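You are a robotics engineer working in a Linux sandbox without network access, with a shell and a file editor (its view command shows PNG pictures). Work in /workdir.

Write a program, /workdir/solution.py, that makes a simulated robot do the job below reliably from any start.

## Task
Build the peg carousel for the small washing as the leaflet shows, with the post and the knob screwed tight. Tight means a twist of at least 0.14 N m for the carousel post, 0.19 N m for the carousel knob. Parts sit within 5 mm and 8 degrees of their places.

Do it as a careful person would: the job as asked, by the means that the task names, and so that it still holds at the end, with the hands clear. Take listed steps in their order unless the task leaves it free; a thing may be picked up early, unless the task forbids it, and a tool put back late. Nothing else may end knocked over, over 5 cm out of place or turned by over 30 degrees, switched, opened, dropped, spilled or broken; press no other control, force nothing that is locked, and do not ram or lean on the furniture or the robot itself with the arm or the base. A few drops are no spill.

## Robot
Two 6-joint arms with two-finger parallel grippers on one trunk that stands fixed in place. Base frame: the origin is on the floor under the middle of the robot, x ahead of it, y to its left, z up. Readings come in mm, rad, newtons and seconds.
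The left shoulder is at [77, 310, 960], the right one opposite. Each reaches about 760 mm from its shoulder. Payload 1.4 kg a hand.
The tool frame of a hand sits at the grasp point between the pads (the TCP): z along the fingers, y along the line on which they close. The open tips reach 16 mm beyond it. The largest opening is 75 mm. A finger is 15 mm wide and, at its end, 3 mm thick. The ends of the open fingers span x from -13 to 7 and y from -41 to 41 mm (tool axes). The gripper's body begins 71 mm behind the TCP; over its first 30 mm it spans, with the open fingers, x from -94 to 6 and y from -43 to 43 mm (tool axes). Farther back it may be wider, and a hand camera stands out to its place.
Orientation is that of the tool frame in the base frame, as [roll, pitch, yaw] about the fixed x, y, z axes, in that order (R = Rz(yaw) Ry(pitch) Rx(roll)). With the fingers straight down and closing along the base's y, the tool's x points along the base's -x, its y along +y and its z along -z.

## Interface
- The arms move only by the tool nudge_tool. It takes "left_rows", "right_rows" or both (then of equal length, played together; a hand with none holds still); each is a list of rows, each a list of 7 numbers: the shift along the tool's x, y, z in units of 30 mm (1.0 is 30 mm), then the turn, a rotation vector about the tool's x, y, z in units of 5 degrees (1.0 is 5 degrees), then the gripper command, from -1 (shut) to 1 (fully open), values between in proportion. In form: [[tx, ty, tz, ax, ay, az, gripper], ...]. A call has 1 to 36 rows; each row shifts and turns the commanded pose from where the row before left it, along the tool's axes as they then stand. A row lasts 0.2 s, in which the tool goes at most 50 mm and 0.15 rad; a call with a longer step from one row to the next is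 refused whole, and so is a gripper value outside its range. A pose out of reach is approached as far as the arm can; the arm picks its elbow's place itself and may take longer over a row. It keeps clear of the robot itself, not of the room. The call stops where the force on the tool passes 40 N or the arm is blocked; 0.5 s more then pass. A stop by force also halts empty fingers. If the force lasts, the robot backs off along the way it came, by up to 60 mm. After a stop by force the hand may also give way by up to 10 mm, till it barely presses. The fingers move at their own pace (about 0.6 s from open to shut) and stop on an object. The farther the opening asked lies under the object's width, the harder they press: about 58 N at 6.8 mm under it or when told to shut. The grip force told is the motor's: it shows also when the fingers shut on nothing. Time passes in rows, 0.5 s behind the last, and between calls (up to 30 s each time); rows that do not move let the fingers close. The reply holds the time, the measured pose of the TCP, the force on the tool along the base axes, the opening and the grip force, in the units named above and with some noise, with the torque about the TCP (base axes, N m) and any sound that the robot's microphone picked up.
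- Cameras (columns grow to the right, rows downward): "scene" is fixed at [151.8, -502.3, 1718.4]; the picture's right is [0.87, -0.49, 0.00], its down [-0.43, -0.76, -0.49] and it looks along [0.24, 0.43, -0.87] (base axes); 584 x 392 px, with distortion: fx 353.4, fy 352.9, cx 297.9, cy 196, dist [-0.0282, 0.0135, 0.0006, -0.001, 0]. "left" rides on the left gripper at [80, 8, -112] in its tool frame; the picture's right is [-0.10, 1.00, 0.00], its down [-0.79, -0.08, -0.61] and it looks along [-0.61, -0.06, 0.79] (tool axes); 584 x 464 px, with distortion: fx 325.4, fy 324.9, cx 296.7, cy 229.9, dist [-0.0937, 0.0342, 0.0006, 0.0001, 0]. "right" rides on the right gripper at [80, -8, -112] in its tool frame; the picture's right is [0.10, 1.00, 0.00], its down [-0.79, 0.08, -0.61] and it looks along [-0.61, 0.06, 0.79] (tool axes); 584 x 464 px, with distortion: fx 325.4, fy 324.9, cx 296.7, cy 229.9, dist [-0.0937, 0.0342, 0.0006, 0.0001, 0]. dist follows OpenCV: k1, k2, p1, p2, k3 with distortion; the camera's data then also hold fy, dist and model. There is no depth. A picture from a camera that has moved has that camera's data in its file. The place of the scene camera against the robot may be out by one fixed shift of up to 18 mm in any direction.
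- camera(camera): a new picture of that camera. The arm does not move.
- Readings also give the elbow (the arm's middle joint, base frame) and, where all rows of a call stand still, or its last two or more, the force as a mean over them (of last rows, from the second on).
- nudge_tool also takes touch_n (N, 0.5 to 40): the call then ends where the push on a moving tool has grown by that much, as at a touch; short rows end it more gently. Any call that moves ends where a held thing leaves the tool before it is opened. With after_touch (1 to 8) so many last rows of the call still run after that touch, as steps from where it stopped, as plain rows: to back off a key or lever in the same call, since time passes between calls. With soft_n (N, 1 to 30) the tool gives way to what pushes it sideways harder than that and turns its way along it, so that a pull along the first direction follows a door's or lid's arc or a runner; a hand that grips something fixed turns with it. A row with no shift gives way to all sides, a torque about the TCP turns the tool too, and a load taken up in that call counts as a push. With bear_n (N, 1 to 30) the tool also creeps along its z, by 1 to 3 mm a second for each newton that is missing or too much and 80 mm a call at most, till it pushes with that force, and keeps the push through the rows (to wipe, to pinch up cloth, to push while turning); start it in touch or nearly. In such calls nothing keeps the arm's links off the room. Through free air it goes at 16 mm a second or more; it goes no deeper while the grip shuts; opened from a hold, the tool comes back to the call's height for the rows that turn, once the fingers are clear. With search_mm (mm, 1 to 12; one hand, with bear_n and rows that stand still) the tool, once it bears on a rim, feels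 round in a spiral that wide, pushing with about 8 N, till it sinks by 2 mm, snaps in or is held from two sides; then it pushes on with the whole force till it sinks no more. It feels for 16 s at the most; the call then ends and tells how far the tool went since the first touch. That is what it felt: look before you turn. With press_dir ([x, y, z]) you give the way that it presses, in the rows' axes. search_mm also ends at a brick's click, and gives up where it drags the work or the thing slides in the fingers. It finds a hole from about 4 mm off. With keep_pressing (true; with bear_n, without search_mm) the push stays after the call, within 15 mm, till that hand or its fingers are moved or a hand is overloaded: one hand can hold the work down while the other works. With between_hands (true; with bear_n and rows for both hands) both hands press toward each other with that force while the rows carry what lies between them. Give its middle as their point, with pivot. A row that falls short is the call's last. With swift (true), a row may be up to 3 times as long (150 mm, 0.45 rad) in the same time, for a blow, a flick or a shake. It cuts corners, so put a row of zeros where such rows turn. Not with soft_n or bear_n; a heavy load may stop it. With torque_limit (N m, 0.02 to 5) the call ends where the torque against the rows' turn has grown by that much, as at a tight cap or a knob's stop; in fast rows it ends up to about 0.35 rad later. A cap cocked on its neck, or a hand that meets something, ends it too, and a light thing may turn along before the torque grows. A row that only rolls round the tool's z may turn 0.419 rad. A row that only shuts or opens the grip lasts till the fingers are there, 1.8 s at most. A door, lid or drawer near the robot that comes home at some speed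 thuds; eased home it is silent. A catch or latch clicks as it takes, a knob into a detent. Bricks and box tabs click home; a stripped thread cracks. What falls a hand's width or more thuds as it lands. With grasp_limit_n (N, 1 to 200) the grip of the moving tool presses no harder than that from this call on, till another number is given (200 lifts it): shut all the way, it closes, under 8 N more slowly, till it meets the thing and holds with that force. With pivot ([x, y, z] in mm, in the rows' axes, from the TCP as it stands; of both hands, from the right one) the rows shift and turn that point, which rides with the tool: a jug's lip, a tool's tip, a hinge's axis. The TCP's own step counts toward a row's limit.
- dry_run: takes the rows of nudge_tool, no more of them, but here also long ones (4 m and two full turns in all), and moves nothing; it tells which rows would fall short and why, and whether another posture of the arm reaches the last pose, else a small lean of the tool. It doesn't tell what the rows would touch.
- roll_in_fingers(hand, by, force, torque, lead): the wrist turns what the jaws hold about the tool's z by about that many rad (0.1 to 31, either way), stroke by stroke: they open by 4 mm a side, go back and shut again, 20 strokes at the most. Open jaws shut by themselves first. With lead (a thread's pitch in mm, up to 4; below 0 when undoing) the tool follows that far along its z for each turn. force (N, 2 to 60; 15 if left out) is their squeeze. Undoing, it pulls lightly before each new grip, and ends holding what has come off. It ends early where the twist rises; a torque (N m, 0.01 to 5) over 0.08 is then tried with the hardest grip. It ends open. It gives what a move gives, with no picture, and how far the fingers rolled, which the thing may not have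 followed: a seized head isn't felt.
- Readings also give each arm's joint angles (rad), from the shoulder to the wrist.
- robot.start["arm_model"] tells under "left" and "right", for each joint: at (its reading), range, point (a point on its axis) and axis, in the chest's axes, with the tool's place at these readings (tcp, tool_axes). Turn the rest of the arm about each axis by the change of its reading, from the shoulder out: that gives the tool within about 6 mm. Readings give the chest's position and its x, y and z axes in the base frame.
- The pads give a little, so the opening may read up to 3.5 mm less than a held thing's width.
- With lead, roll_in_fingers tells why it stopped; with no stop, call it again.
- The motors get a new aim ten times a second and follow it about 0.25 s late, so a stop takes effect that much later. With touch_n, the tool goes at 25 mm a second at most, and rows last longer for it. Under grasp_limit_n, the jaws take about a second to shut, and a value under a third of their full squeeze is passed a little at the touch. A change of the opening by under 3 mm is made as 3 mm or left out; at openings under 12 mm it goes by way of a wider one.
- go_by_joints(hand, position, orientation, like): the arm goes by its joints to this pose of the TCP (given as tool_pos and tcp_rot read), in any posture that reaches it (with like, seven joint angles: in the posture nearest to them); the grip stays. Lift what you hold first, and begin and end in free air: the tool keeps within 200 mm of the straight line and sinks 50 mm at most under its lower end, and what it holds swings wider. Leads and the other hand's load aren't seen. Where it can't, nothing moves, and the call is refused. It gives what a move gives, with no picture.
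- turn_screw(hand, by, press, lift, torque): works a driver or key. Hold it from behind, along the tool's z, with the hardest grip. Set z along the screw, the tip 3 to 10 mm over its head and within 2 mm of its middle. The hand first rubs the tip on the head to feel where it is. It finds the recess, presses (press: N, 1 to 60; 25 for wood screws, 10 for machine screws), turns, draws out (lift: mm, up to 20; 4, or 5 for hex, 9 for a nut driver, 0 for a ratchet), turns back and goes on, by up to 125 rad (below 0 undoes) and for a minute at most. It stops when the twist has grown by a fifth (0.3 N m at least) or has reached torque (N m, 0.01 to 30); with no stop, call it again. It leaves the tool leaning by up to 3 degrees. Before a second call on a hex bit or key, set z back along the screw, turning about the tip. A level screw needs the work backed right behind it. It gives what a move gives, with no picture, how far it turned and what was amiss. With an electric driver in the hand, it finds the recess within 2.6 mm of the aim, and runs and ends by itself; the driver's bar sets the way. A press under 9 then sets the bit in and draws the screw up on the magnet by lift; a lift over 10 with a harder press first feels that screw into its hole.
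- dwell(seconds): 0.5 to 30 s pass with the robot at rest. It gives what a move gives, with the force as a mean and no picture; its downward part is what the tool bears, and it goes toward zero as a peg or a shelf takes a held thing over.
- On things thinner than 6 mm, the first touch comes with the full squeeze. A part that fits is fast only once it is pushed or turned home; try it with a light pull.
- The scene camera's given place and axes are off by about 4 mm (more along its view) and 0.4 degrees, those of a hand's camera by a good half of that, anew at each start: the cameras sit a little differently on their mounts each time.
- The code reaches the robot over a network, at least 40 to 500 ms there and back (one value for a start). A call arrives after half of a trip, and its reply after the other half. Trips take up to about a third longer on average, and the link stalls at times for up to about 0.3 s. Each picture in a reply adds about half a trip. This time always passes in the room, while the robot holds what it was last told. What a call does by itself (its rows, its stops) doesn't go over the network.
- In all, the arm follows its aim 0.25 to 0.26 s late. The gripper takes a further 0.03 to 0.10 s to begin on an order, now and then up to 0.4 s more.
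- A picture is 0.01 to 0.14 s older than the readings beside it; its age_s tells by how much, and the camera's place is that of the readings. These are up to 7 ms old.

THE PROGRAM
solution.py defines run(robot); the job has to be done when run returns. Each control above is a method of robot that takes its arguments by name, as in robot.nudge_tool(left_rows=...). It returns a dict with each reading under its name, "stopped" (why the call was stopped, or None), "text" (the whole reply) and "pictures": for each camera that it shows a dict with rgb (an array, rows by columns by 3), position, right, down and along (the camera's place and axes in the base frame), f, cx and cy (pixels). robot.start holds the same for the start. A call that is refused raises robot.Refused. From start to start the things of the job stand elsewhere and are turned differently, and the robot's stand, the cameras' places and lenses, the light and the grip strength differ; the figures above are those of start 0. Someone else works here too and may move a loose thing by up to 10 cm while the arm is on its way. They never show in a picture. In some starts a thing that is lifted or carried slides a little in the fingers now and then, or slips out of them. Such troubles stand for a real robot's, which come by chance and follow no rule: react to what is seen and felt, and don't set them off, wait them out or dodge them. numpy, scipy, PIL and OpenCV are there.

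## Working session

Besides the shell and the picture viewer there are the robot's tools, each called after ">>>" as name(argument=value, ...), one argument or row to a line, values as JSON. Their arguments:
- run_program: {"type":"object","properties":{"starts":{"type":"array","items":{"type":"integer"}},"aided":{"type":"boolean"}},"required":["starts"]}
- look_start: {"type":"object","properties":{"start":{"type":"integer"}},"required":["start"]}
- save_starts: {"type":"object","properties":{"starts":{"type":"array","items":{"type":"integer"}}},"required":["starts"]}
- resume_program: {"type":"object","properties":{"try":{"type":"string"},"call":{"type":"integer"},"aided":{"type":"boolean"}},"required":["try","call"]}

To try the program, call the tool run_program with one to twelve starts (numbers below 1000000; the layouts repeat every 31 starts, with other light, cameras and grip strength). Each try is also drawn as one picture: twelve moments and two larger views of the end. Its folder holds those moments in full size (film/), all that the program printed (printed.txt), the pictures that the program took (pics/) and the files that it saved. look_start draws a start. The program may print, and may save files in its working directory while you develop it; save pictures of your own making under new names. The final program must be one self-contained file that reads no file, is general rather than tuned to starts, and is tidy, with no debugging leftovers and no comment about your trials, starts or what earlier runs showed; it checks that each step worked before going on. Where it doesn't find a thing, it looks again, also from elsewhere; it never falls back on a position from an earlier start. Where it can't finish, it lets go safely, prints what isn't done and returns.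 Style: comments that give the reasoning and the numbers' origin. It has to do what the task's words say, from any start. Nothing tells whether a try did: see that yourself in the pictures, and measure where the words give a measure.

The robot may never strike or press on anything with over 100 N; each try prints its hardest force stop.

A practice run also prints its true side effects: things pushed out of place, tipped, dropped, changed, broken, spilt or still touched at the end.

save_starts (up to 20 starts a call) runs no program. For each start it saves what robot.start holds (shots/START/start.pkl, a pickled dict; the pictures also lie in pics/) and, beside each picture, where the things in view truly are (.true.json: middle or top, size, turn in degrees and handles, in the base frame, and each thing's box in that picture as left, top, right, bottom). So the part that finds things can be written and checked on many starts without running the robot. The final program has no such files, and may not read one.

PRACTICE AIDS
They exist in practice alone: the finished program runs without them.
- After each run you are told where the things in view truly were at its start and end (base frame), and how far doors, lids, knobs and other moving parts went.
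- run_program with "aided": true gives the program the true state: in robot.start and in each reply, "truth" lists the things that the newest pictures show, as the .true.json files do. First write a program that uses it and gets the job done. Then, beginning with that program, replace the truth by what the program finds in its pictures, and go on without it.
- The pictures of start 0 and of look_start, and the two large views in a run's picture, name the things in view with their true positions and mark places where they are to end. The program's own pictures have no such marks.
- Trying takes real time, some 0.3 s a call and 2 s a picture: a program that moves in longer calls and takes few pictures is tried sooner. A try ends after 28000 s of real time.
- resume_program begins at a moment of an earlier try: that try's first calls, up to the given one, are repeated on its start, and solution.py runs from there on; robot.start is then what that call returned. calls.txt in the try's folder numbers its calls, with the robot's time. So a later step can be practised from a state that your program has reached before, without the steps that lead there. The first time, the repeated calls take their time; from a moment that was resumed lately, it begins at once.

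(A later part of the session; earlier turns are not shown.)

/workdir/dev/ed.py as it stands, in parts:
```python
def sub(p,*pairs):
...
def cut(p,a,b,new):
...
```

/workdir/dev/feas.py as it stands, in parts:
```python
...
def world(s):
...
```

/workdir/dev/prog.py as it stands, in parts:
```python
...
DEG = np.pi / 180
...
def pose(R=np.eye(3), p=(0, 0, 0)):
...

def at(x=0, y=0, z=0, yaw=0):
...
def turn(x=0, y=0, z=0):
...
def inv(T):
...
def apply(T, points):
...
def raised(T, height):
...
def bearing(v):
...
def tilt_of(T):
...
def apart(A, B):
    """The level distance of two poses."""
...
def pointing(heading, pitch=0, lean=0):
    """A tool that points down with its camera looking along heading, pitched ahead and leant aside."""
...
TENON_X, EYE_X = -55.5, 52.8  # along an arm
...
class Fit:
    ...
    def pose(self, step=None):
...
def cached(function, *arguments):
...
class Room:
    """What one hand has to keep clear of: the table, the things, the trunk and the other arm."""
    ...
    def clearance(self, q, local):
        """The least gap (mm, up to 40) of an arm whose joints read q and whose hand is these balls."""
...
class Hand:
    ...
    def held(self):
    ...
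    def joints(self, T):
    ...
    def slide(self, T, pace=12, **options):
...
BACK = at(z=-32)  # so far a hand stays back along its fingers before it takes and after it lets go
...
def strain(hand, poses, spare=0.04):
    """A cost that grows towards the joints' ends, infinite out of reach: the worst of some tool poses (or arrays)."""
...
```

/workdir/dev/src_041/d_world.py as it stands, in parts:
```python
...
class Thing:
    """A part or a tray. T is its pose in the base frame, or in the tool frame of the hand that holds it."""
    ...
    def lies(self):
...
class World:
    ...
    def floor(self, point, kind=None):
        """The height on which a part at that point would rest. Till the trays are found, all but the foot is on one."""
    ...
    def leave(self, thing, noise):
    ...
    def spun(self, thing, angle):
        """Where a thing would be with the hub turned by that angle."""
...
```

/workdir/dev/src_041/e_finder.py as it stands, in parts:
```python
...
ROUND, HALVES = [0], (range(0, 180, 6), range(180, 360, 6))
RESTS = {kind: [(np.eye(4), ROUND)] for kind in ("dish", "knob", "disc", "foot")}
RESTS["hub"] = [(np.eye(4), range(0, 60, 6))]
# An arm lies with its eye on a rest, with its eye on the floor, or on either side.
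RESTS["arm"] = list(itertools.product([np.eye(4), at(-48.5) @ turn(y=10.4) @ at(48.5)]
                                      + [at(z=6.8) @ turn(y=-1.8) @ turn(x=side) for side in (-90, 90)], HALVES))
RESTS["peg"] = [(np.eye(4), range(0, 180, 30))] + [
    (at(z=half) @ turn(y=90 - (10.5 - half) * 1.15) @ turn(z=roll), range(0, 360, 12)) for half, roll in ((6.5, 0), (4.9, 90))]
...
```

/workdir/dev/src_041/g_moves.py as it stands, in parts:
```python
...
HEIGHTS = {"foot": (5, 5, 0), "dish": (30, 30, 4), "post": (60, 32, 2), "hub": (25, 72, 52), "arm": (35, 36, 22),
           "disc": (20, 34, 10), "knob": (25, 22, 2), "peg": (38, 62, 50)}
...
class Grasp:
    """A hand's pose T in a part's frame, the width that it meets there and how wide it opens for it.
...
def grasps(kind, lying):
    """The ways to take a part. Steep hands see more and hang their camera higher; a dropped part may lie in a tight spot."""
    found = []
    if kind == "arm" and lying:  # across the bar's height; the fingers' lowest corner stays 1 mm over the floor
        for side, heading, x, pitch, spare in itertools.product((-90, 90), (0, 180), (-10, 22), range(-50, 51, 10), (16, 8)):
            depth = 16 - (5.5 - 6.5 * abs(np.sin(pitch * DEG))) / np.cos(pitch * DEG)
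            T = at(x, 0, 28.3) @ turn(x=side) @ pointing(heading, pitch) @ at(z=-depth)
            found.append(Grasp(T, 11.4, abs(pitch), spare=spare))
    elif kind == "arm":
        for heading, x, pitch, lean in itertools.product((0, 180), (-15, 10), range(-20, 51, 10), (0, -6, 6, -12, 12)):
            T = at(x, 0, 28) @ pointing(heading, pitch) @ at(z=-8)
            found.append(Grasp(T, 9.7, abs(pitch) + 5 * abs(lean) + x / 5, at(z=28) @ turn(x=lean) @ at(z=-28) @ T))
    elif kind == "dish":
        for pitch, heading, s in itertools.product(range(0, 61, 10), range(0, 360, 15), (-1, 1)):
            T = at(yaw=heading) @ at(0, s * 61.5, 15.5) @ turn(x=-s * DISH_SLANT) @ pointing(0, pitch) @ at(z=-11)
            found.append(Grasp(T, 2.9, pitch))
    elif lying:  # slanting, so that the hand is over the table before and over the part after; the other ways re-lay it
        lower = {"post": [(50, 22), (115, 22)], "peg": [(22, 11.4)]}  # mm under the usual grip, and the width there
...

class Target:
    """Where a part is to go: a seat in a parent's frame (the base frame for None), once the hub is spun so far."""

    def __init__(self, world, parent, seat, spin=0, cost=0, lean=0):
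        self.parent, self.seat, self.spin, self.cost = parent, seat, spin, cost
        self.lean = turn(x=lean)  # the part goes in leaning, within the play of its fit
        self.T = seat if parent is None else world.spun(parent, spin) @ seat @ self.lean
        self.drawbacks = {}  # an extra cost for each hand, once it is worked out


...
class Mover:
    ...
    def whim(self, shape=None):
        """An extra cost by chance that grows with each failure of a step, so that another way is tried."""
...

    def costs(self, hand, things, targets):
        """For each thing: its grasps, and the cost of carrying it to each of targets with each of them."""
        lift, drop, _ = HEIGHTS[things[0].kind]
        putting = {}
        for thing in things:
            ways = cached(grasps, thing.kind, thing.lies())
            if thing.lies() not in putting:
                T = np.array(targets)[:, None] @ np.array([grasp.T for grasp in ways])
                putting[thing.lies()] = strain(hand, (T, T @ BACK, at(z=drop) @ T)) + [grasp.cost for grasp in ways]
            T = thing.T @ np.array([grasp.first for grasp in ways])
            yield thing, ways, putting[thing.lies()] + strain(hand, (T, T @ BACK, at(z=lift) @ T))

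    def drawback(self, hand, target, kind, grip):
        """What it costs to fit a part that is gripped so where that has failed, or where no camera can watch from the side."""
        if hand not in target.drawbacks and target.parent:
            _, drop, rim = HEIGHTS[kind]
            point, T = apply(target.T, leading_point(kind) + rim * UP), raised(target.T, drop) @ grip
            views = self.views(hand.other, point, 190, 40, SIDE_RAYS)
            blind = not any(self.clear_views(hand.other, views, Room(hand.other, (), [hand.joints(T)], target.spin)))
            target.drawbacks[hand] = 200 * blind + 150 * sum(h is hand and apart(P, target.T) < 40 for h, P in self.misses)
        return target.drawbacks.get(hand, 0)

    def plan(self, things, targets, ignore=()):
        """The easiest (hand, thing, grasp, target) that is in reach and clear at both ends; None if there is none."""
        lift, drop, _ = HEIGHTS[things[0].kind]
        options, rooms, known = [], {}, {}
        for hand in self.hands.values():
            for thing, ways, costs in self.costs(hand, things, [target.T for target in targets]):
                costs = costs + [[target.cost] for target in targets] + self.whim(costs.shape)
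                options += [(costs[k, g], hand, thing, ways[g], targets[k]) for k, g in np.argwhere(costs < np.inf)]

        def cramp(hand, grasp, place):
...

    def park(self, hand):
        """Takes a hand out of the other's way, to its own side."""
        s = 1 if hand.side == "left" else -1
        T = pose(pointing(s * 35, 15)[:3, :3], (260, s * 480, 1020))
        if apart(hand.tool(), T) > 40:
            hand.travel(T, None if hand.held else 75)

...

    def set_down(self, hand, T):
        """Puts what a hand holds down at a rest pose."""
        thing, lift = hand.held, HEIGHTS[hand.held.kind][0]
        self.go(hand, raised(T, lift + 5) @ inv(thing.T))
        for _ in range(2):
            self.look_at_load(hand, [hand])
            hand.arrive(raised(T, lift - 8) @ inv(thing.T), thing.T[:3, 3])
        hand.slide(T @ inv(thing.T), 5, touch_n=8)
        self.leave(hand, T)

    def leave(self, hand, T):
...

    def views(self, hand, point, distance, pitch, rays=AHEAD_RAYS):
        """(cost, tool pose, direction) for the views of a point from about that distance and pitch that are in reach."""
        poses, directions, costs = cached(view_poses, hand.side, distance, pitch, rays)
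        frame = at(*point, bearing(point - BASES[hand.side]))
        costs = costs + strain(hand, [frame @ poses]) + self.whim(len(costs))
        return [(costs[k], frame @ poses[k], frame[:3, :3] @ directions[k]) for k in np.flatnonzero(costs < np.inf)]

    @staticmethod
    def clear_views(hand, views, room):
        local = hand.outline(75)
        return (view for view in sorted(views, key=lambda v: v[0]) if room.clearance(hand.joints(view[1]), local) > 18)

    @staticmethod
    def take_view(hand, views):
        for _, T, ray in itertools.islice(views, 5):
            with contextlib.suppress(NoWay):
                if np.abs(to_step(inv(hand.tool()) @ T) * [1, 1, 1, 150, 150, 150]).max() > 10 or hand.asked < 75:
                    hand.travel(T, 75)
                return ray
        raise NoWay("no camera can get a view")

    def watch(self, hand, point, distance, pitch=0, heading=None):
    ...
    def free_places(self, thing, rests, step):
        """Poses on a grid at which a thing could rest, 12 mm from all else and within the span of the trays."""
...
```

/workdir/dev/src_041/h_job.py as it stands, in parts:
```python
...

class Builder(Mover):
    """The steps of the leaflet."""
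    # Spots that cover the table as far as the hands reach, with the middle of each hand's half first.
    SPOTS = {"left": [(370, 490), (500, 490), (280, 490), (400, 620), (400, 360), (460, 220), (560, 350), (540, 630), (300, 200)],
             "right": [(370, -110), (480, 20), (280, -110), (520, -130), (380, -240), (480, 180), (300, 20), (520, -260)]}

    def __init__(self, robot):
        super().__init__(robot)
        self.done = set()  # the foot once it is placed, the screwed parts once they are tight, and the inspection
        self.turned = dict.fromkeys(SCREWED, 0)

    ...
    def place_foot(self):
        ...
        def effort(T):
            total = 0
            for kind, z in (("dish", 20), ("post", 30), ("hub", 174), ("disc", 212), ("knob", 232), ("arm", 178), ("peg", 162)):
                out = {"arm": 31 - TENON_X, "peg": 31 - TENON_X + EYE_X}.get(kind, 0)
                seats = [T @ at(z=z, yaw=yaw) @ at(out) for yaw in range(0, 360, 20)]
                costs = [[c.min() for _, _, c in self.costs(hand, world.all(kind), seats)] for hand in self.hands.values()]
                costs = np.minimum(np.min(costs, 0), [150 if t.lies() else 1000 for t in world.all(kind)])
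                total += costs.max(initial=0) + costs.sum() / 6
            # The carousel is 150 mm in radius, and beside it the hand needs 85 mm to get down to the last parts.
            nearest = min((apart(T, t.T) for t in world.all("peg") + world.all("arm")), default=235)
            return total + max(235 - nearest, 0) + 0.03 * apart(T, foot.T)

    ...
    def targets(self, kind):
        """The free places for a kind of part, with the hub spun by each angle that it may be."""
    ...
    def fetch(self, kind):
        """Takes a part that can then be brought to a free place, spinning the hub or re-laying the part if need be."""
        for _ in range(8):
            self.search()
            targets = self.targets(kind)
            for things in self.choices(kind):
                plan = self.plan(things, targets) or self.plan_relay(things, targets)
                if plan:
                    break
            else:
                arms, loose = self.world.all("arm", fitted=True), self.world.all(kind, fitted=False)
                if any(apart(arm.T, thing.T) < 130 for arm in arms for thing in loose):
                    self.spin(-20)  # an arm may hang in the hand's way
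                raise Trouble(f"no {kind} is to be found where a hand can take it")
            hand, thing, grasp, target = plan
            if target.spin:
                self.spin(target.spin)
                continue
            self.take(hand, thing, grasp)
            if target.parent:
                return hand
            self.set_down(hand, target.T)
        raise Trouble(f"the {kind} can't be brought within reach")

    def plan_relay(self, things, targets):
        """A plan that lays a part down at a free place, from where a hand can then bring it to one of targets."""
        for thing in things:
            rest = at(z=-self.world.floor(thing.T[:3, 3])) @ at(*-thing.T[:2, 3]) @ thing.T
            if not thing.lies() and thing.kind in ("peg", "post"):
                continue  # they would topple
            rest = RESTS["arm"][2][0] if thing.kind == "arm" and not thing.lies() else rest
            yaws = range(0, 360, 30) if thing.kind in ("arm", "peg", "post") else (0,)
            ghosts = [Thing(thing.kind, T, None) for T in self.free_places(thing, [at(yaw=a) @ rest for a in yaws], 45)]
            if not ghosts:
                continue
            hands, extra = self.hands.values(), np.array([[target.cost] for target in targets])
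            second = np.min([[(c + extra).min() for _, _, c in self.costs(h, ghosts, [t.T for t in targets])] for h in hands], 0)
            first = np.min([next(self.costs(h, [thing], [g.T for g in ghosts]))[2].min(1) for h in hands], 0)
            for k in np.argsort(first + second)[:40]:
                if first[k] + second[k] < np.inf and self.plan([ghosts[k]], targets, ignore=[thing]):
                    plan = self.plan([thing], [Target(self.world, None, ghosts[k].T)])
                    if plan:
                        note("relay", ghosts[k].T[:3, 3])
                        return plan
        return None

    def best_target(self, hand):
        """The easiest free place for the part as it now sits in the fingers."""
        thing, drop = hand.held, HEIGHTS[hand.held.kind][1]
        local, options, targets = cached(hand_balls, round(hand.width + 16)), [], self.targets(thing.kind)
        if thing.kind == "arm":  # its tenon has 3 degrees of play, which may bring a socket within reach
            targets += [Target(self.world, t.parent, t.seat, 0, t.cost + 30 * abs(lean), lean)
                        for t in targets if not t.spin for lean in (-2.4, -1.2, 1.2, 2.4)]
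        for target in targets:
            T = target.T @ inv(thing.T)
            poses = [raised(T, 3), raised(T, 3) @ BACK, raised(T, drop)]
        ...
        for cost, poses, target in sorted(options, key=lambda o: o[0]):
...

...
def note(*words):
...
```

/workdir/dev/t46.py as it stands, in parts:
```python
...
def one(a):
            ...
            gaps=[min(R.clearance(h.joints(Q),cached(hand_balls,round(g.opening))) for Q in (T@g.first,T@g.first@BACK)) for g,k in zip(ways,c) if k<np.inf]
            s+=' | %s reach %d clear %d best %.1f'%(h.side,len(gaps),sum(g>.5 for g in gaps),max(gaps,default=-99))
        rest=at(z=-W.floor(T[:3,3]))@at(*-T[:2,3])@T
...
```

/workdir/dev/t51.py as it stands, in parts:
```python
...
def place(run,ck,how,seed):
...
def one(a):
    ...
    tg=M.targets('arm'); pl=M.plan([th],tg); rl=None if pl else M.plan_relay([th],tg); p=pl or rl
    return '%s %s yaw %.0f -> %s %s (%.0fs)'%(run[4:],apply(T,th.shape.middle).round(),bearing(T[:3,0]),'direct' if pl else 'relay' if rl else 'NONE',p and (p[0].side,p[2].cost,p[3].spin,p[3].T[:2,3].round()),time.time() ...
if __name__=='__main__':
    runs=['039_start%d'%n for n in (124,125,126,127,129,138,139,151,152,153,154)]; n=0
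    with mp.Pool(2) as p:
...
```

```bash
cd /workdir/dev; export OMP_NUM_THREADS=1; grep -n "lies()\|tilt_of(" src/*.py | cut -c1-170; grep -n "def pointing" -A8 src/a_geometry.py; grep -n "def tilt_of" -A3 src/a_geometry.py; grep -n "JOINT_LOW\s*[=,]\|JOINT_HIGH" src/a_geometry.py
```

```text
src/a_geometry.py:117:def tilt_of(T):
src/d_world.py:29:        return tilt_of(self.T) > 45
src/e_finder.py:86:        lies = tilt_of(T) > 45
src/e_finder.py:124:            note("find", kind, pixel, " ".join("%.2f/%.1f/%.0f" % (m, s, tilt_of(T)) for m, s, T in tried))
src/e_finder.py:125:            merit, share, T = max(tried, key=lambda t: t[0] - 0.03 * (tilt_of(t[2]) > 5))  # most parts stand upright
src/e_finder.py:144:        standing = [t for t in world.all(kind) if tilt_of(t.T) < 5]
src/e_finder.py:178:            if not peg.lies() and apart(peg.T, tray.T @ place) < 8:
src/g_moves.py:128:            ways = cached(grasps, thing.kind, thing.lies())
src/g_moves.py:129:            if thing.lies() not in putting:
src/g_moves.py:131:                putting[thing.lies()] = strain(hand, (T, T @ BACK, at(z=drop) @ T)) + [grasp.cost for grasp in ways]
src/g_moves.py:133:            yield thing, ways, putting[thing.lies()] + strain(hand, (T, T @ BACK, at(z=lift) @ T))
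src/g_moves.py:258:        self.world.reset(thing, T, spread([2, 2, 0.5], [1.5, 1.5, 3 if thing.kind in YAW_SIGMA or tilt_of(T) > 45 else 0.01]))
src/g_moves.py:267:            if thing.kind not in HOLDER_DEPTHS or tilt_of(hand.home) > 45:
src/h_job.py:101:            if not peg.lies():
src/h_job.py:167:                costs = np.minimum(np.min(costs, 0), [150 if t.lies() else 1000 for t in world.all(kind)])
src/h_job.py:244:        lying = [t for t in loose if t.lies()]
src/h_job.py:278:            if not thing.lies() and thing.kind in ("peg", "post"):
src/h_job.py:280:            rest = RESTS["arm"][2][0] if thing.kind == "arm" and not thing.lies() else rest
src/h_job.py:317:        note("target", least, best.spin, tilt_of(best.lean), best.drawbacks[hand])
130:def pointing(heading, pitch=0, lean=0):
131-    """A tool that points down with its camera looking along heading, pitched ahead and leant aside."""
132-    return turn(z=heading) @ turn(y=-pitch) @ turn(x=lean) @ pose(np.diag([-1.0, 1, -1]))
133-
134-
135-def between(A, B, mm=30, degrees=6):
136-    """The poses on the straight way from A to B, without A."""
137-    shift, spin = B[:3, 3] - A[:3, 3], rotvec(A[:3, :3].T @ B[:3, :3])
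138-    n = int(max(1, np.ceil(np.linalg.norm(shift) / mm), np.ceil(np.linalg.norm(spin) / DEG / degrees)))
117:def tilt_of(T):
118-    return np.arccos(np.clip(T[2, 2], -1, 1)) / DEG
119-
120-
149:JOINT_LOW = np.array([-2.5, -1.52, 0.49, -1.52, -1.52, -2.04])  # the elbow is not driven straighter than 0.49
150:JOINT_HIGH = np.array([2.5, 2.04, 3.03, 1.52, 1.52, 2.04])
195:    return np.minimum(q - JOINT_LOW, JOINT_HIGH - q).min(-1)
```

```bash
cd /workdir/dev; export OMP_NUM_THREADS=1; python3 - <<'E'
from ed import *
sub('d_world.py','''        return tilt_of(self.T) > 45
''','''        """0 if it stands, 1 if it lies on its side, 2 if on its back."""
        return round(tilt_of(self.T) / 90)
''')
sub('e_finder.py','''# An arm lies with its eye on a rest, with its eye on the floor, or on either side.
RESTS["arm"] = list(itertools.product([np.eye(4), at(-48.5) @ turn(y=10.4) @ at(48.5)]
                                      + [at(z=6.8) @ turn(y=-1.8) @ turn(x=side) for side in (-90, 90)], HALVES))
''','''# An arm has its eye on a rest or on the floor, or it lies on either side or on its back.
EYE_DOWN = at(-48.5) @ turn(y=10.4) @ at(48.5)
ON_SIDE = [at(z=6.8) @ turn(y=-1.8) @ turn(x=side) for side in (-90, 90)]
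RESTS["arm"] = list(itertools.product([np.eye(4), EYE_DOWN, *ON_SIDE, at(z=34) @ turn(x=180)], HALVES))
''')
sub('g_moves.py','''    if kind == "arm" and lying:  # across''','''    if kind == "arm" and lying == 2:  # by the tenon, so that the wrist can tip it over
        for heading, pitch, spare in itertools.product((-90, 90), (-35, -30, -25, 25, 30, 35, 40), (16, 8)):
            T = at(TENON_X, 0, 8) @ turn(x=180) @ pointing(heading, pitch) @ at(z=-10)
            found.append(Grasp(T, 14.5, abs(pitch), spare=spare))
    elif kind == "arm" and lying:  # across''',
'''cost=0, lean=0):
        self.parent, self.seat, self.spin, self.cost = parent, seat, spin, cost
        self.lean = turn(x=lean)  # the part goes in leaning, within the play of its fit
        self.T = seat if parent is None else world.spun(parent, spin) @ seat @ self.lean
''','''cost=0, lean=np.eye(4)):
        self.parent, self.seat, self.spin, self.cost = parent, seat, spin, cost
        self.lean = lean  # the part gets there leaning so, and settles once it is let go
        self.T = (seat if parent is None else world.spun(parent, spin) @ seat) @ lean
''',
'''    def set_down(self, hand, T):
        """Puts what a hand holds down at a rest pose."""
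        thing, lift = hand.held, HEIGHTS[hand.held.kind][0]
''','''    def set_down(self, hand, rest, lean=np.eye(4)):
        """Puts what a hand holds down at a rest pose, or so that it falls into it."""
        thing, lift, T = hand.held, HEIGHTS[hand.held.kind][0], rest @ lean
''','''        hand.slide(T @ inv(thing.T), 5, touch_n=8)
        self.leave(hand, T)
''','''        hand.slide(T @ inv(thing.T), 5, touch_n=8)
        self.leave(hand, rest)
''')
sub('h_job.py','self.set_down(hand, target.T)','self.set_down(hand, target.seat, target.lean)',
't.cost + 30 * abs(lean), lean)','t.cost + 30 * abs(lean), turn(x=lean))')
cut('h_job.py','    def plan_relay(','    def best_target(','''    def relay_targets(self, thing):
        """The free places at which a part can be laid down as it rests now; an arm on its back is laid on its side."""
        rests = [(at(z=-self.world.floor(thing.T[:3, 3])) @ at(*-thing.T[:2, 3]) @ thing.T, np.eye(4))]
        if thing.kind == "arm" and thing.lies() == 2:  # it topples once it is tipped by 37 degrees; a hand can give 60
            rests = [(rest, at(0, -6.8 * s, 34) @ turn(x=30 * s) @ at(0, 6.8 * s, -34)) for s, rest in zip((-1, 1), ON_SIDE)]
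        elif thing.kind == "arm" and not thing.lies():
            rests = [(EYE_DOWN, np.eye(4))]
        yaws = range(0, 360, 30) if thing.kind in ("arm", "peg", "post") else (0,)
        return [Target(self.world, None, T, lean=lean) for rest, lean in rests
                for T in self.free_places(thing, [at(yaw=yaw) @ rest for yaw in yaws], 45)]

    def plan_relay(self, things, targets):
        """A plan that lays a part down at a free place, from where a hand can then bring it to one of targets."""
        for thing in things:
            if not thing.lies() and thing.kind in ("peg", "post") or not (stops := self.relay_targets(thing)):
                continue  # these would topple
            ghosts = [Thing(thing.kind, stop.seat, None) for stop in stops]
            hands, extra = self.hands.values(), np.array([[target.cost] for target in targets])
            second = np.min([[(c + extra).min() for _, _, c in self.costs(h, ghosts, [t.T for t in targets])] for h in hands], 0)
            first = np.min([next(self.costs(h, [thing], [stop.T for stop in stops]))[2].min(1) for h in hands], 0)
            for k in np.argsort(first + second)[:40]:
                if first[k] + second[k] < np.inf and self.plan([ghosts[k]], targets, ignore=[thing]):
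                    plan = self.plan([thing], [stops[k]])
                    if plan:
                        note("relay", ghosts[k].T[:3, 3])
                        return plan
        return None

''')
E
python3 build.py; cat ed.py; python3 t50.py 041_start326 73 441 449 3 | grep -v "find arm" | cut -c1-150;  time python3 t51.py 08 back 2 v
```

```text
def sub(p,*pairs):
    p='/workdir/dev/src/'+p; s=open(p).read()
    for a,b in zip(pairs[::2],pairs[1::2]):
        assert s.count(a)>=1,a; s=s.replace(a,b)
    open(p,'w').write(s)
def cut(p,a,b,new):
    p='/workdir/dev/src/'+p; s=open(p).read(); i=s.index(a); j=s.index(b,i) if b else len(s)
    open(p,'w').write(s[:i]+new+s[j:])
[('arm', [437.0, 581.0]), ('arm', [393.0, 584.0]), ('arm', [349.0, 587.0]), ('arm', [481.0, 577.0]), ('arm tray', [484.0, 584.0]), ('arm', [569.0, 571
441
   -> [(array([383., 594., 796.]), -60, 179)] [[485. 598. 789.]
 [483. 579. 789.]
 [480. 583. 789.]]
443
   -> [(array([381., 593., 795.]), -60, 179)] []
445
   -> [(array([380., 593., 795.]), -60, 179)] []
447
   -> [(array([381., 593., 795.]), -60, 179)] [[507. 577. 767.]]
449
   -> [(array([381., 593., 795.]), -60, 179)] []
start124 [529. 505. 767.] yaw 174 -> relay ('left', 30, 0, array([517., 179.])) (10s)
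start124 [501. 516. 767.] yaw -126 -> NONE None (12s)
start125 [516. 502. 767.] yaw -8 -> relay ('left', 30, 0, array([347., 369.])) (2s)
start125 [451. 526. 767.] yaw -130 -> relay ('left', 30, 0, array([347., 369.])) (5s)
start126 [435. 546. 767.] yaw -101 -> relay ('left', 30, 0, array([344., 313.])) (7s)
start126 [458. 543. 767.] yaw -170 -> NONE None (9s)
start127 [532. 398. 767.] yaw 9 -> NONE None (12s)
start127 [532. 416. 767.] yaw 177 -> NONE None (10s)
start129 [488. 408. 767.] yaw -84 -> NONE None (9s)
start129 [467. 401. 767.] yaw 166 -> NONE None (11s)
start138 [548. 650. 767.] yaw -0 -> NONE None (5s)
start138 [622. 651. 767.] yaw -116 -> NONE None (1s)
start139 [382. 370. 767.] yaw 8 -> NONE None (8s)
start139 [464. 330. 767.] yaw -103 -> NONE None (11s)
start151 [519. 575. 767.] yaw -115 -> NONE None (8s)
start151 [552. 563. 767.] yaw -176 -> NONE None (1s)
start152 [427. 554. 767.] yaw -61 -> relay ('left', 30, 0, array([287., 262.])) (3s)
start152 [393. 562. 767.] yaw -158 -> NONE None (14s)
start153 [351. 425. 767.] yaw -107 -> NONE None (10s)
start153 [457. 419. 767.] yaw 177 -> NONE None (9s)
start154 [448. 528. 767.] yaw -128 -> relay ('left', 35, 0, array([340., 234.])) (9s)
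start154 [506. 557. 767.] yaw -31 -> relay ('left', 35, 0, array([340., 234.])) (5s)
7 of 22
real	1m27.479s
user	2m51.690s
sys	0m0.236s
```

```bash
cd /workdir/dev; export OMP_NUM_THREADS=1; cat > t52.py <<'E'
"""why there is no plan"""
from t51 import *
def why(a):
    run,ck,how,seed=a; M,th=place(*a); W=M.world; T=th.T; tg=M.targets('arm')
    if M.plan([th],tg) or M.plan_relay([th],tg): return ''
    s='%s %s yaw %.0f'%(run[4:],apply(T,th.shape.middle).round(),bearing(T[:3,0]))
    for h in M.hands.values():
        ways=cached(grasps,'arm',th.lies()); P=T@np.array([g.first for g in ways]); c=strain(h,(P,P@BACK,at(z=35)@P)); R=Room(h,[th],())
        gaps=[min(R.clearance(h.joints(Q),cached(hand_balls,round(g.opening))) for Q in (T@g.first,T@g.first@BACK)) for g,k in zip(ways,c) if k<np.inf]
        s+=' | %s reach %d clear %d best %.1f'%(h.side,len(gaps),sum(g>.5 for g in gaps),max(gaps,default=-99))
    stops=M.relay_targets(th); ghosts=[Thing('arm',x.seat,None) for x in stops]; extra=np.array([[t.cost] for t in tg])
    second=np.min([[(c+extra).min() for _,_,c in M.costs(h,ghosts,[t.T for t in tg])] for h in M.hands.values()],0)
    first=np.min([next(M.costs(h,[th],[x.T for x in stops]))[2].min(1) for h in M.hands.values()],0)
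    ks=[k for k in np.argsort(first+second) if first[k]+second[k]<np.inf]
    a1=[k for k in ks[:150] if M.plan([th],[stops[k]])]; a2=[k for k in ks[:150:3] if M.plan([ghosts[k]],tg,ignore=[th])]
    return s+' stops %d finite %d first ok %d (rank %s) second ok %d/3 both %d'%(len(stops),len(ks),len(a1),a1 and ks.index(a1[0]),len(a2),len(set(a1)&set(a2)))
if __name__=='__main__':
    runs=['039_start%d'%n for n in (124,125,126,127,129,138,139,151,152,153,154)]
    with mp.Pool(2) as p:
        for s in p.imap(why,[(r,sys.argv[1],sys.argv[2],i*7+k) for i,r in enumerate(runs) for k in range(int(sys.argv[3]))]): s and print(s,flush=True)
E
time python3 t52.py 08 side 2; time python3 t52.py 08 back 1
```

```text
start124 [524. 502. 768.] yaw -11 | left reach 22 clear 18 best 3.2 | right reach 0 clear 0 best -99.0 stops 309 finite 165 first ok 136 (rank 0) second ok 1/3 both 1
start138 [548. 650. 768.] yaw -0 | left reach 10 clear 6 best 3.5 | right reach 0 clear 0 best -99.0 stops 281 finite 118 first ok 50 (rank 0) second ok 0/3 both 0
start139 [466. 344. 768.] yaw -97 | left reach 72 clear 19 best 2.2 | right reach 0 clear 0 best -99.0 stops 264 finite 205 first ok 129 (rank 2) second ok 1/3 both 0
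start154 [506. 557. 768.] yaw -31 | left reach 42 clear 26 best 3.1 | right reach 0 clear 0 best -99.0 stops 207 finite 183 first ok 106 (rank 0) second ok 7/3 both 4
start127 [532. 398. 767.] yaw 9 | left reach 28 clear 20 best 19.3 | right reach 0 clear 0 best -99.0 stops 464 finite 215 first ok 57 (rank 0) second ok 4/3 both 1
start129 [488. 408. 767.] yaw -84 | left reach 8 clear 8 best 19.1 | right reach 0 clear 0 best -99.0 stops 337 finite 64 first ok 34 (rank 11) second ok 2/3 both 0
start138 [548. 650. 767.] yaw -0 | left reach 8 clear 8 best 19.3 | right reach 0 clear 0 best -99.0 stops 564 finite 91 first ok 22 (rank 3) second ok 2/3 both 0
start139 [382. 370. 767.] yaw 8 | left reach 24 clear 22 best 18.9 | right reach 0 clear 0 best -99.0 stops 536 finite 261 first ok 65 (rank 6) second ok 0/3 both 0
start151 [519. 575. 767.] yaw -115 | left reach 6 clear 6 best 18.6 | right reach 0 clear 0 best -99.0 stops 566 finite 103 first ok 53 (rank 0) second ok 2/3 both 2
start153 [351. 425. 767.] yaw -107 | left reach 10 clear 10 best 19.3 | right reach 0 clear 0 best -99.0 stops 339 finite 114 first ok 58 (rank 0) second ok 0/3 both 0
real	1m23.175s
user	2m19.200s
sys	0m0.806s

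real	1m24.945s
user	2m39.820s
sys	0m0.740s
```

```bash
cd /workdir/dev; export OMP_NUM_THREADS=1; python3 - <<'E'
from ed import *
sub('g_moves.py','''class Target:
''','''def taking_costs(hand, thing):
    """The strain of each way to take a thing."""
    T = thing.T @ np.array([grasp.first for grasp in cached(grasps, thing.kind, thing.lies())])
    return strain(hand, (T, T @ BACK, at(z=HEIGHTS[thing.kind][0]) @ T))


def putting_costs(hand, thing, poses):
    """The cost of bringing a thing to each of these poses with each way to take it."""
    ways = cached(grasps, thing.kind, thing.lies())
    T = np.array(poses)[:, None] @ np.array([grasp.T for grasp in ways])
    return strain(hand, (T, T @ BACK, at(z=HEIGHTS[thing.kind][1]) @ T)) + [grasp.cost for grasp in ways]


def cramp(hand, room, T, opening, height):
    """A cost for little room at a pose, behind it and over it; infinite for none, as a part may sit off in the fingers."""
    gap = 3
    for P in (T, T @ BACK, raised(T, height / 2), raised(T, height)):
        gap = min(gap, room.clearance(hand.joints(P), cached(hand_balls, round(opening))))
        if gap <= 0.5:
            return np.inf
    return 3 - gap


class Target:
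''')
cut('g_moves.py','    def costs(self, hand','    def drawback(','''    @staticmethod
    def costs(hand, things, poses):
        """For each thing: the cost of carrying it to each of these poses with each way to take it."""
        putting = {lying: putting_costs(hand, thing, poses) for lying, thing in {t.lies(): t for t in things}.items()}
        return [putting[thing.lies()] + taking_costs(hand, thing) for thing in things]

''')
cut('g_moves.py','''        lift, drop, _ = HEIGHTS[things[0].kind]
        options, rooms''','    def park(','''        lift, drop, _ = HEIGHTS[things[0].kind]
        options = []
        for hand in self.hands.values():
            for thing, costs in zip(things, self.costs(hand, things, [target.T for target in targets])):
                ways, costs = cached(grasps, thing.kind, thing.lies()), costs + [[t.cost] for t in targets] + self.whim(costs.shape)
                options += [(costs[k, g], hand, thing, ways[g], targets[k]) for k, g in np.argwhere(costs < np.inf)]

        @functools.cache
        def room(hand, spin, *but):
            return Room(hand, [*ignore, *but], (), spin)

        @functools.cache
        def squeeze(hand, grasp, place):
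            if isinstance(place, Thing):
                return 4 * cramp(hand, room(hand, 0, place), place.T @ grasp.first, grasp.opening, lift)
            return 12 * cramp(hand, room(hand, place.spin, *things), raised(place.T, 3) @ grasp.T, grasp.width + 16, drop)

        least, best = np.inf, None
        for cost, hand, thing, grasp, target in sorted(options, key=lambda o: o[0]):
            if cost >= least or squeeze.cache_info().currsize > 4000:  # each check takes some ms
                break
            for place in (thing, target):
                cost += squeeze(hand, grasp, place) if cost + target.drawbacks.get(hand, 0) < least else np.inf
            if cost < least and (cost := cost + self.drawback(hand, target, thing.kind, grasp.T)) < least:
                least, best = cost, (hand, thing, grasp, target)
        note("plan", least, best and (best[0].side, best[1].kind, "grasp", best[2].cost, "spin", best[3].spin), squeeze.cache_info().currsize)
        return best

''')
sub('h_job.py','costs = [[c.min() for _, _, c in self.costs(','costs = [[c.min() for c in self.costs(')
cut('h_job.py','    def plan_relay(','    def best_target(','''    def onward_costs(self, hand, thing, ghosts, targets):
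        """For each ghost of a thing (all lie alike): the least cost of bringing it to one of targets that has room for the hand."""
        costs = putting_costs(hand, ghosts[0], [target.T for target in targets]) + [[target.cost] for target in targets]
        room, least = functools.cache(lambda spin: Room(hand, [thing], (), spin)), []
        for grasp, column in zip(cached(grasps, thing.kind, ghosts[0].lies()), costs.T):
            tried = (column[k] + 12 * cramp(hand, room(targets[k].spin), raised(targets[k].T, 3) @ grasp.T, grasp.width + 16,
                                            HEIGHTS[thing.kind][1]) for k in np.argsort(column)[:6] if column[k] < np.inf)
            least.append(next((cost for cost in tried if cost < np.inf), np.inf))
        return np.array([(taking_costs(hand, ghost) + least).min() for ghost in ghosts])

    def plan_relay(self, things, targets):
        """A plan that lays a part down at a free place, from where a hand can then bring it to one of targets."""
        for thing in things:
            if not thing.lies() and thing.kind in ("peg", "post") or not (stops := self.relay_targets(thing)):
                continue  # these would topple
            hands, ghosts = self.hands.values(), [Thing(thing.kind, stop.seat, None) for stop in stops]
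            first = np.min([self.costs(hand, [thing], [stop.T for stop in stops])[0].min(1) for hand in hands], 0)
            second = np.min([self.onward_costs(hand, thing, ghosts, targets) for hand in hands], 0)
            for k in np.argsort(first + second)[:60]:
                if first[k] + second[k] < np.inf and (plan := self.plan([thing], [stops[k]])) and self.plan([ghosts[k]], targets, [thing]):
                    note("relay", ghosts[k].T[:3, 3])
                    return plan
            if thing.lies() == 2:  # once it is on its side, it can be laid down anew
                for stop, ghost in zip(stops, ghosts):
                    stop.cost = min(taking_costs(hand, ghost).min() for hand in hands)
                if plan := self.plan([thing], stops):
                    return plan
        return None

''')
E
python3 build.py; grep -n "self.costs\|\.costs(" src/*.py | cut -c1-150; time python3 t51.py 08 side 2 v; time python3 t51.py 08 back 2 v
```

```text
src/g_moves.py:171:            for thing, costs in zip(things, self.costs(hand, things, [target.T for target in targets])):
src/h_job.py:166:                costs = [[c.min() for c in self.costs(hand, world.all(kind), seats)] for hand in self.hands.values()]
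src/h_job.py:301:            first = np.min([self.costs(hand, [thing], [stop.T for stop in stops])[0].min(1) for hand in hands], 0)
start124 [529. 505. 768.] yaw 174 -> relay ('left', 10, 0, array([510.,  48.])) (3s)
start124 [524. 502. 768.] yaw -11 -> relay ('left', 30, 0, array([510., 183.])) (4s)
start125 [470. 530. 768.] yaw 161 -> relay ('left', 20, 0, array([347.,  62.])) (3s)
start125 [451. 526. 768.] yaw -130 -> relay ('left', 20, 0, array([347.,  17.])) (7s)
start126 [410. 461. 768.] yaw -77 -> relay ('left', 20, 0, array([396., -88.])) (6s)
start126 [345. 562. 768.] yaw 12 -> relay ('left', 0, 0, array([261., 182.])) (4s)
start127 [487. 378. 768.] yaw -69 -> relay ('left', 0, 0, array([478., 150.])) (5s)
start127 [532. 416. 768.] yaw 177 -> relay ('left', 10, 0, array([478., 105.])) (4s)
start129 [486. 410. 768.] yaw -66 -> relay ('left', 0, 0, array([484., 127.])) (7s)
start129 [539. 405. 768.] yaw -112 -> relay ('left', 0, 0, array([484., 172.])) (8s)
start138 [548. 650. 768.] yaw -0 -> NONE None (4s)
start138 [520. 628. 768.] yaw -0 -> relay ('left', 20, 0, array([369., -57.])) (4s)
start139 [466. 344. 768.] yaw -97 -> relay ('left', 0, 0, array([571., 143.])) (9s)
start139 [422. 428. 768.] yaw -97 -> relay ('left', 10, 0, array([346.,   8.])) (5s)
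start151 [519. 575. 768.] yaw -115 -> relay ('left', 20, 0, array([528., 100.])) (3s)
start151 [572. 609. 768.] yaw 174 -> relay ('left', 40, 0, array([483., 145.])) (3s)
start152 [377. 564. 768.] yaw -135 -> relay ('left', 0, 0, array([339., 131.])) (4s)
start152 [397. 538. 768.] yaw -98 -> relay ('left', 10, 0, array([294., 311.])) (4s)
start153 [401. 440. 768.] yaw -117 -> relay ('left', 20, 0, array([346., 188.])) (6s)
start153 [457. 419. 768.] yaw 177 -> relay ('left', 0, 0, array([391., 458.])) (5s)
start154 [448. 528. 768.] yaw -128 -> relay ('left', 0, 0, array([347., 103.])) (4s)
start154 [506. 557. 768.] yaw -31 -> relay ('left', 20, 0, array([257., 193.])) (6s)
21 of 22
start124 [529. 505. 767.] yaw 174 -> relay ('left', 30, 0, array([517., 179.])) (5s)
start124 [501. 516. 767.] yaw -126 -> relay ('left', 30, 0, array([420., 445.])) (5s)
start125 [516. 502. 767.] yaw -8 -> relay ('left', 30, 0, array([352., 519.])) (7s)
start125 [451. 526. 767.] yaw -130 -> relay ('left', 25, 0, array([352., 519.])) (5s)
start126 [435. 546. 767.] yaw -101 -> relay ('left', 30, 0, array([344., 313.])) (5s)
start126 [458. 543. 767.] yaw -170 -> relay ('left', 30, 0, array([299., 226.])) (7s)
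start127 [532. 398. 767.] yaw 9 -> relay ('left', 35, 0, array([530., 147.])) (4s)
start127 [532. 416. 767.] yaw 177 -> relay ('left', 54, 0, array([575., 147.])) (4s)
start129 [488. 408. 767.] yaw -84 -> relay ('left', 25, 0, array([349., 434.])) (4s)
start129 [467. 401. 767.] yaw 166 -> relay ('left', 35, 0, array([343., 438.])) (5s)
start138 [548. 650. 767.] yaw -0 -> relay ('left', 35, 0, array([459., 430.])) (4s)
start138 [622. 651. 767.] yaw -116 -> NONE None (4s)
start139 [382. 370. 767.] yaw 8 -> relay ('left', 25, 0, array([489., 143.])) (6s)
start139 [464. 330. 767.] yaw -103 -> relay ('left', 25, 0, array([391., 450.])) (4s)
start151 [519. 575. 767.] yaw -115 -> relay ('left', 35, 0, array([397., 601.])) (4s)
start151 [552. 563. 767.] yaw -176 -> NONE None (4s)
start152 [427. 554. 767.] yaw -61 -> relay ('left', 30, 0, array([287., 262.])) (4s)
start152 [393. 562. 767.] yaw -158 -> relay ('left', 25, 0, array([290., 272.])) (8s)
start153 [351. 425. 767.] yaw -107 -> relay ('left', 25, 0, array([436., 405.])) (7s)
start153 [457. 419. 767.] yaw 177 -> relay ('left', 25, 0, array([396., 451.])) (5s)
start154 [448. 528. 767.] yaw -128 -> relay ('left', 35, 0, array([340., 234.])) (4s)
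start154 [506. 557. 767.] yaw -31 -> relay ('left', 35, 0, array([340., 234.])) (4s)
20 of 22
real	0m56.649s
user	1m48.698s
sys	0m0.697s

real	0m56.834s
user	1m48.253s
sys	0m0.338s
```

```bash
cd /workdir/dev; export OMP_NUM_THREADS=1; python3 - <<'E'
from ed import *
cut('g_moves.py','''    if kind == "arm" and lying == 2:''','''    elif kind == "arm":
''','''    if kind == "arm" and lying:  # across the bar; the fingers' lowest corner stays 1 mm over the floor
        rolls, width, down = ((-90, 90), 11.4, 5.5) if lying == 1 else ((180,), 9.7, 4.5)
        for roll, heading, x, pitch, spare in itertools.product(rolls, (0, 180), (-10, 22), range(-50, 51, 10), (16, 8)):
            depth = 16 - (down - 6.5 * abs(np.sin(pitch * DEG))) / np.cos(pitch * DEG)
            T = at(x, 0, 28.3) @ turn(x=roll) @ pointing(heading, pitch) @ at(z=-depth)
            found.append(Grasp(T, width, abs(pitch) + 40 * (lying == 2), spare=spare))
        if lying == 2:  # by its tenon, the wrist can tip it over
            found += [Grasp(at(TENON_X, 0, 8) @ turn(x=180) @ pointing(heading, pitch) @ at(z=-10), 14.5, abs(pitch), spare=spare)
                      for heading, pitch, spare in itertools.product((-90, 90), (-35, -30, -25, 25, 30, 35, 40), (16, 8))]
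''')
cut('h_job.py','    def relay_targets(','    def onward_costs(','''    def stops(self, thing, rest, lean=np.eye(4)):
        """The free places at which a part can be laid down to rest so."""
        yaws = range(0, 360, 30) if thing.kind in ("arm", "peg", "post") else (0,)
        return [Target(self.world, None, T, lean=lean) for T in self.free_places(thing, [at(yaw=yaw) @ rest for yaw in yaws], 45)]

''')
cut('h_job.py','    def plan_relay(','    def best_target(','''    def plan_via(self, thing, stops, targets):
        """A plan that lays a part down at one of stops, from where a hand can then bring it to one of targets."""
        hands, ghosts = self.hands.values(), [Thing(thing.kind, stop.seat, None) for stop in stops]
        first = np.min([self.costs(hand, [thing], [stop.T for stop in stops])[0].min(1) for hand in hands], 0)
        costs = first + np.min([self.onward_costs(hand, thing, ghosts, targets) for hand in hands], 0)
        for k in np.argsort(costs)[:60]:
            if costs[k] < np.inf and (plan := self.plan([thing], [stops[k]])) and self.plan([ghosts[k]], targets, [thing]):
                note("relay", ghosts[k].T[:3, 3])
                return plan
        return None

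    def plan_relay(self, things, targets):
        """A plan that lays a part down where it is better placed for one of targets; None if there is none."""
        for thing in [t for t in things if t.lies() or t.kind not in ("peg", "post")]:  # those would topple
            rest = at(z=-self.world.floor(thing.T[:3, 3])) @ at(*-thing.T[:2, 3]) @ thing.T
            stops = self.stops(thing, EYE_DOWN if thing.kind == "arm" and not thing.lies() else rest)
            tipped = [stop for way in TIPPINGS for stop in self.stops(thing, *way)] if thing.lies() == 2 else []
            if (tipped or stops) and (plan := self.plan_via(thing, tipped or stops, targets)):
                return plan
            if thing.lies() and stops:  # it takes more than one relay, so the first is to where it is easiest to take
                for stop in stops + tipped:
                    ghost = Thing(thing.kind, stop.seat, None)
                    stop.cost = min(taking_costs(hand, ghost).min() for hand in self.hands.values()) + 200 * (ghost.lies() == 2)
                if plan := self.plan([thing], tipped + [stop for stop in stops if apart(stop.T, thing.T) > 80]):
                    return plan
        return None

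''')
sub('h_job.py','''

class Builder(Mover):''','''# An arm on its back topples once it is tipped by 37 degrees. A hand can tip it by 60, so it lets go 30 short of the side.
TIPPINGS = [(rest, at(0, -6.8 * s, 34) @ turn(x=30 * s) @ at(0, 6.8 * s, -34)) for s, rest in zip((-1, 1), ON_SIDE)]


class Builder(Mover):''')
E
python3 build.py; sed -i 's/p\[3\].T\[:2,3\].round())/p[3].T[:2,3].round(),round(tilt_of(p[3].T)))/' t51.py; time python3 t51.py 08 side 2; time python3 t51.py 08 back 2 v; python3 t51.py 05 back 2; python3 t51.py 03 back 2
```

```text
22 of 22
start124 [529. 505. 767.] yaw 174 -> relay ('left', 25, 0, array([560., 131.]), 120) (6s)
start124 [501. 516. 767.] yaw -126 -> relay ('left', 30, 0, array([420., 445.]), 120) (11s)
start125 [516. 502. 767.] yaw -8 -> relay ('left', 30, 0, array([352., 519.]), 120) (9s)
start125 [451. 526. 767.] yaw -130 -> relay ('left', 25, 0, array([352., 519.]), 120) (6s)
start126 [435. 546. 767.] yaw -101 -> relay ('left', 30, 0, array([347., 310.]), 120) (10s)
start126 [458. 543. 767.] yaw -170 -> relay ('left', 30, 0, array([299., 226.]), 120) (9s)
start127 [532. 398. 767.] yaw 9 -> relay ('left', 35, 0, array([530., 147.]), 120) (5s)
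start127 [532. 416. 767.] yaw 177 -> relay ('left', 25, 0, array([573.,  99.]), 120) (6s)
start129 [488. 408. 767.] yaw -84 -> relay ('left', 25, 0, array([349., 434.]), 120) (14s)
start129 [467. 401. 767.] yaw 166 -> relay ('left', 35, 0, array([343., 438.]), 120) (10s)
start138 [548. 650. 767.] yaw -0 -> relay ('left', 35, 0, array([459., 430.]), 120) (6s)
start138 [622. 651. 767.] yaw -116 -> NONE None (5s)
start139 [382. 370. 767.] yaw 8 -> relay ('left', 25, 0, array([489., 143.]), 120) (8s)
start139 [464. 330. 767.] yaw -103 -> relay ('left', 25, 0, array([391., 450.]), 120) (8s)
start151 [519. 575. 767.] yaw -115 -> relay ('left', 35, 0, array([397., 601.]), 120) (7s)
start151 [552. 563. 767.] yaw -176 -> relay ('left', 60, 0, array([438., 550.]), 180) (10s)
start152 [427. 554. 767.] yaw -61 -> relay ('left', 30, 0, array([287., 262.]), 120) (4s)
start152 [393. 562. 767.] yaw -158 -> relay ('left', 25, 0, array([290., 272.]), 120) (11s)
start153 [351. 425. 767.] yaw -107 -> relay ('left', 25, 0, array([436., 405.]), 120) (13s)
start153 [457. 419. 767.] yaw 177 -> relay ('left', 25, 0, array([396., 451.]), 120) (11s)
start154 [448. 528. 767.] yaw -128 -> relay ('left', 35, 0, array([340., 234.]), 120) (4s)
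start154 [506. 557. 767.] yaw -31 -> relay ('left', 35, 0, array([340., 234.]), 120) (4s)
21 of 22
start124 [514. 447. 767.] yaw 8 -> NONE None (6s)
start125 [339. 457. 767.] yaw -113 -> NONE None (6s)
start126 [384. 542. 767.] yaw 12 -> NONE None (6s)
start152 [296. 535. 767.] yaw -61 -> NONE None (15s)
18 of 22
start124 [426. 435. 767.] yaw 8 -> NONE None (6s)
start125 [339. 457. 767.] yaw -114 -> NONE None (5s)
start126 [384. 542. 767.] yaw 12 -> NONE None (4s)
19 of 22
real	0m56.863s
user	1m49.322s
sys	0m0.762s

real	1m27.986s
user	2m51.860s
sys	0m1.982s
```

```bash
cd /workdir/dev; python3 - <<'E'
import re
for r in ('041_start339','041_start430'):
    calls=[l.split() for l in open('/workdir/runs/%s/calls.txt'%r) if l[0].isdigit()]
    # runs of camera/nudge without go_by_joints = searches
    last=0;out=[]
    for c in calls:
        if c[3]=='go_by_joints':
            t=float(c[1])
            if t-last>22: out.append((last,t))
            last=t
    print(r,out)
E
```

```text
041_start339 [(1.0, 52.3), (52.3, 137.1), (137.1, 166.6), (166.6, 190.5), (233.7, 259.5), (275.3, 321.1), (365.6, 411.9), (494.8, 540.1), (540.1, 699.0), (699.0, 721.7), (796.5, 822.0), (822.0, 853.1), (867.3, 953.9), (988.9, 1012.0), (1012.0, 1042.9), (1135.1, 1167.8), (1258.5, 1297.3), (1329.5, 1358.6), (1396.4, 1427.1), (1446.9, 1474.5), (1474.5, 1706.5), (1706.5, 1731.1), (1745.7, 1772.7), (1772.7, 1796.4), (1810.5, 1836.2), (1870.7, 1894.0), (1894.0, 1917.0), (1938.3, 1962.2), (1997.1, 2022.2), (2022.2, 2045.8)]
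041_start430 [(1.5, 46.2), (46.2, 147.5), (168.3, 191.1), (227.0, 254.2), (307.4, 347.3), (347.3, 487.6), (649.8, 673.6), (673.6, 696.8), (755.8, 779.7), (816.5, 838.7), (838.7, 863.5), (898.7, 969.6), (969.6, 994.2), (1009.1, 1033.6), (1033.6, 1056.7), (1124.7, 1152.6), (1152.6, 1395.2), (1395.2, 1421.2), (1435.9, 1463.6), (1463.6, 1486.2), (1500.9, 1528.8), (1528.8, 1551.5), (1566.1, 1590.8), (1627.4, 1649.8), (1649.8, 1672.4), (1687.1, 1714.3), (1714.3, 1738.3)]
```

```bash
cd /workdir/dev; python3 sheet2.py 041_start430 6 0.4 835 970 1; cp /workdir/v/a.png /workdir/v/b.png; python3 sheet2.py 041_start339 6 0.4 800 954 1
```

```text
289 289
24
322 322
30
```

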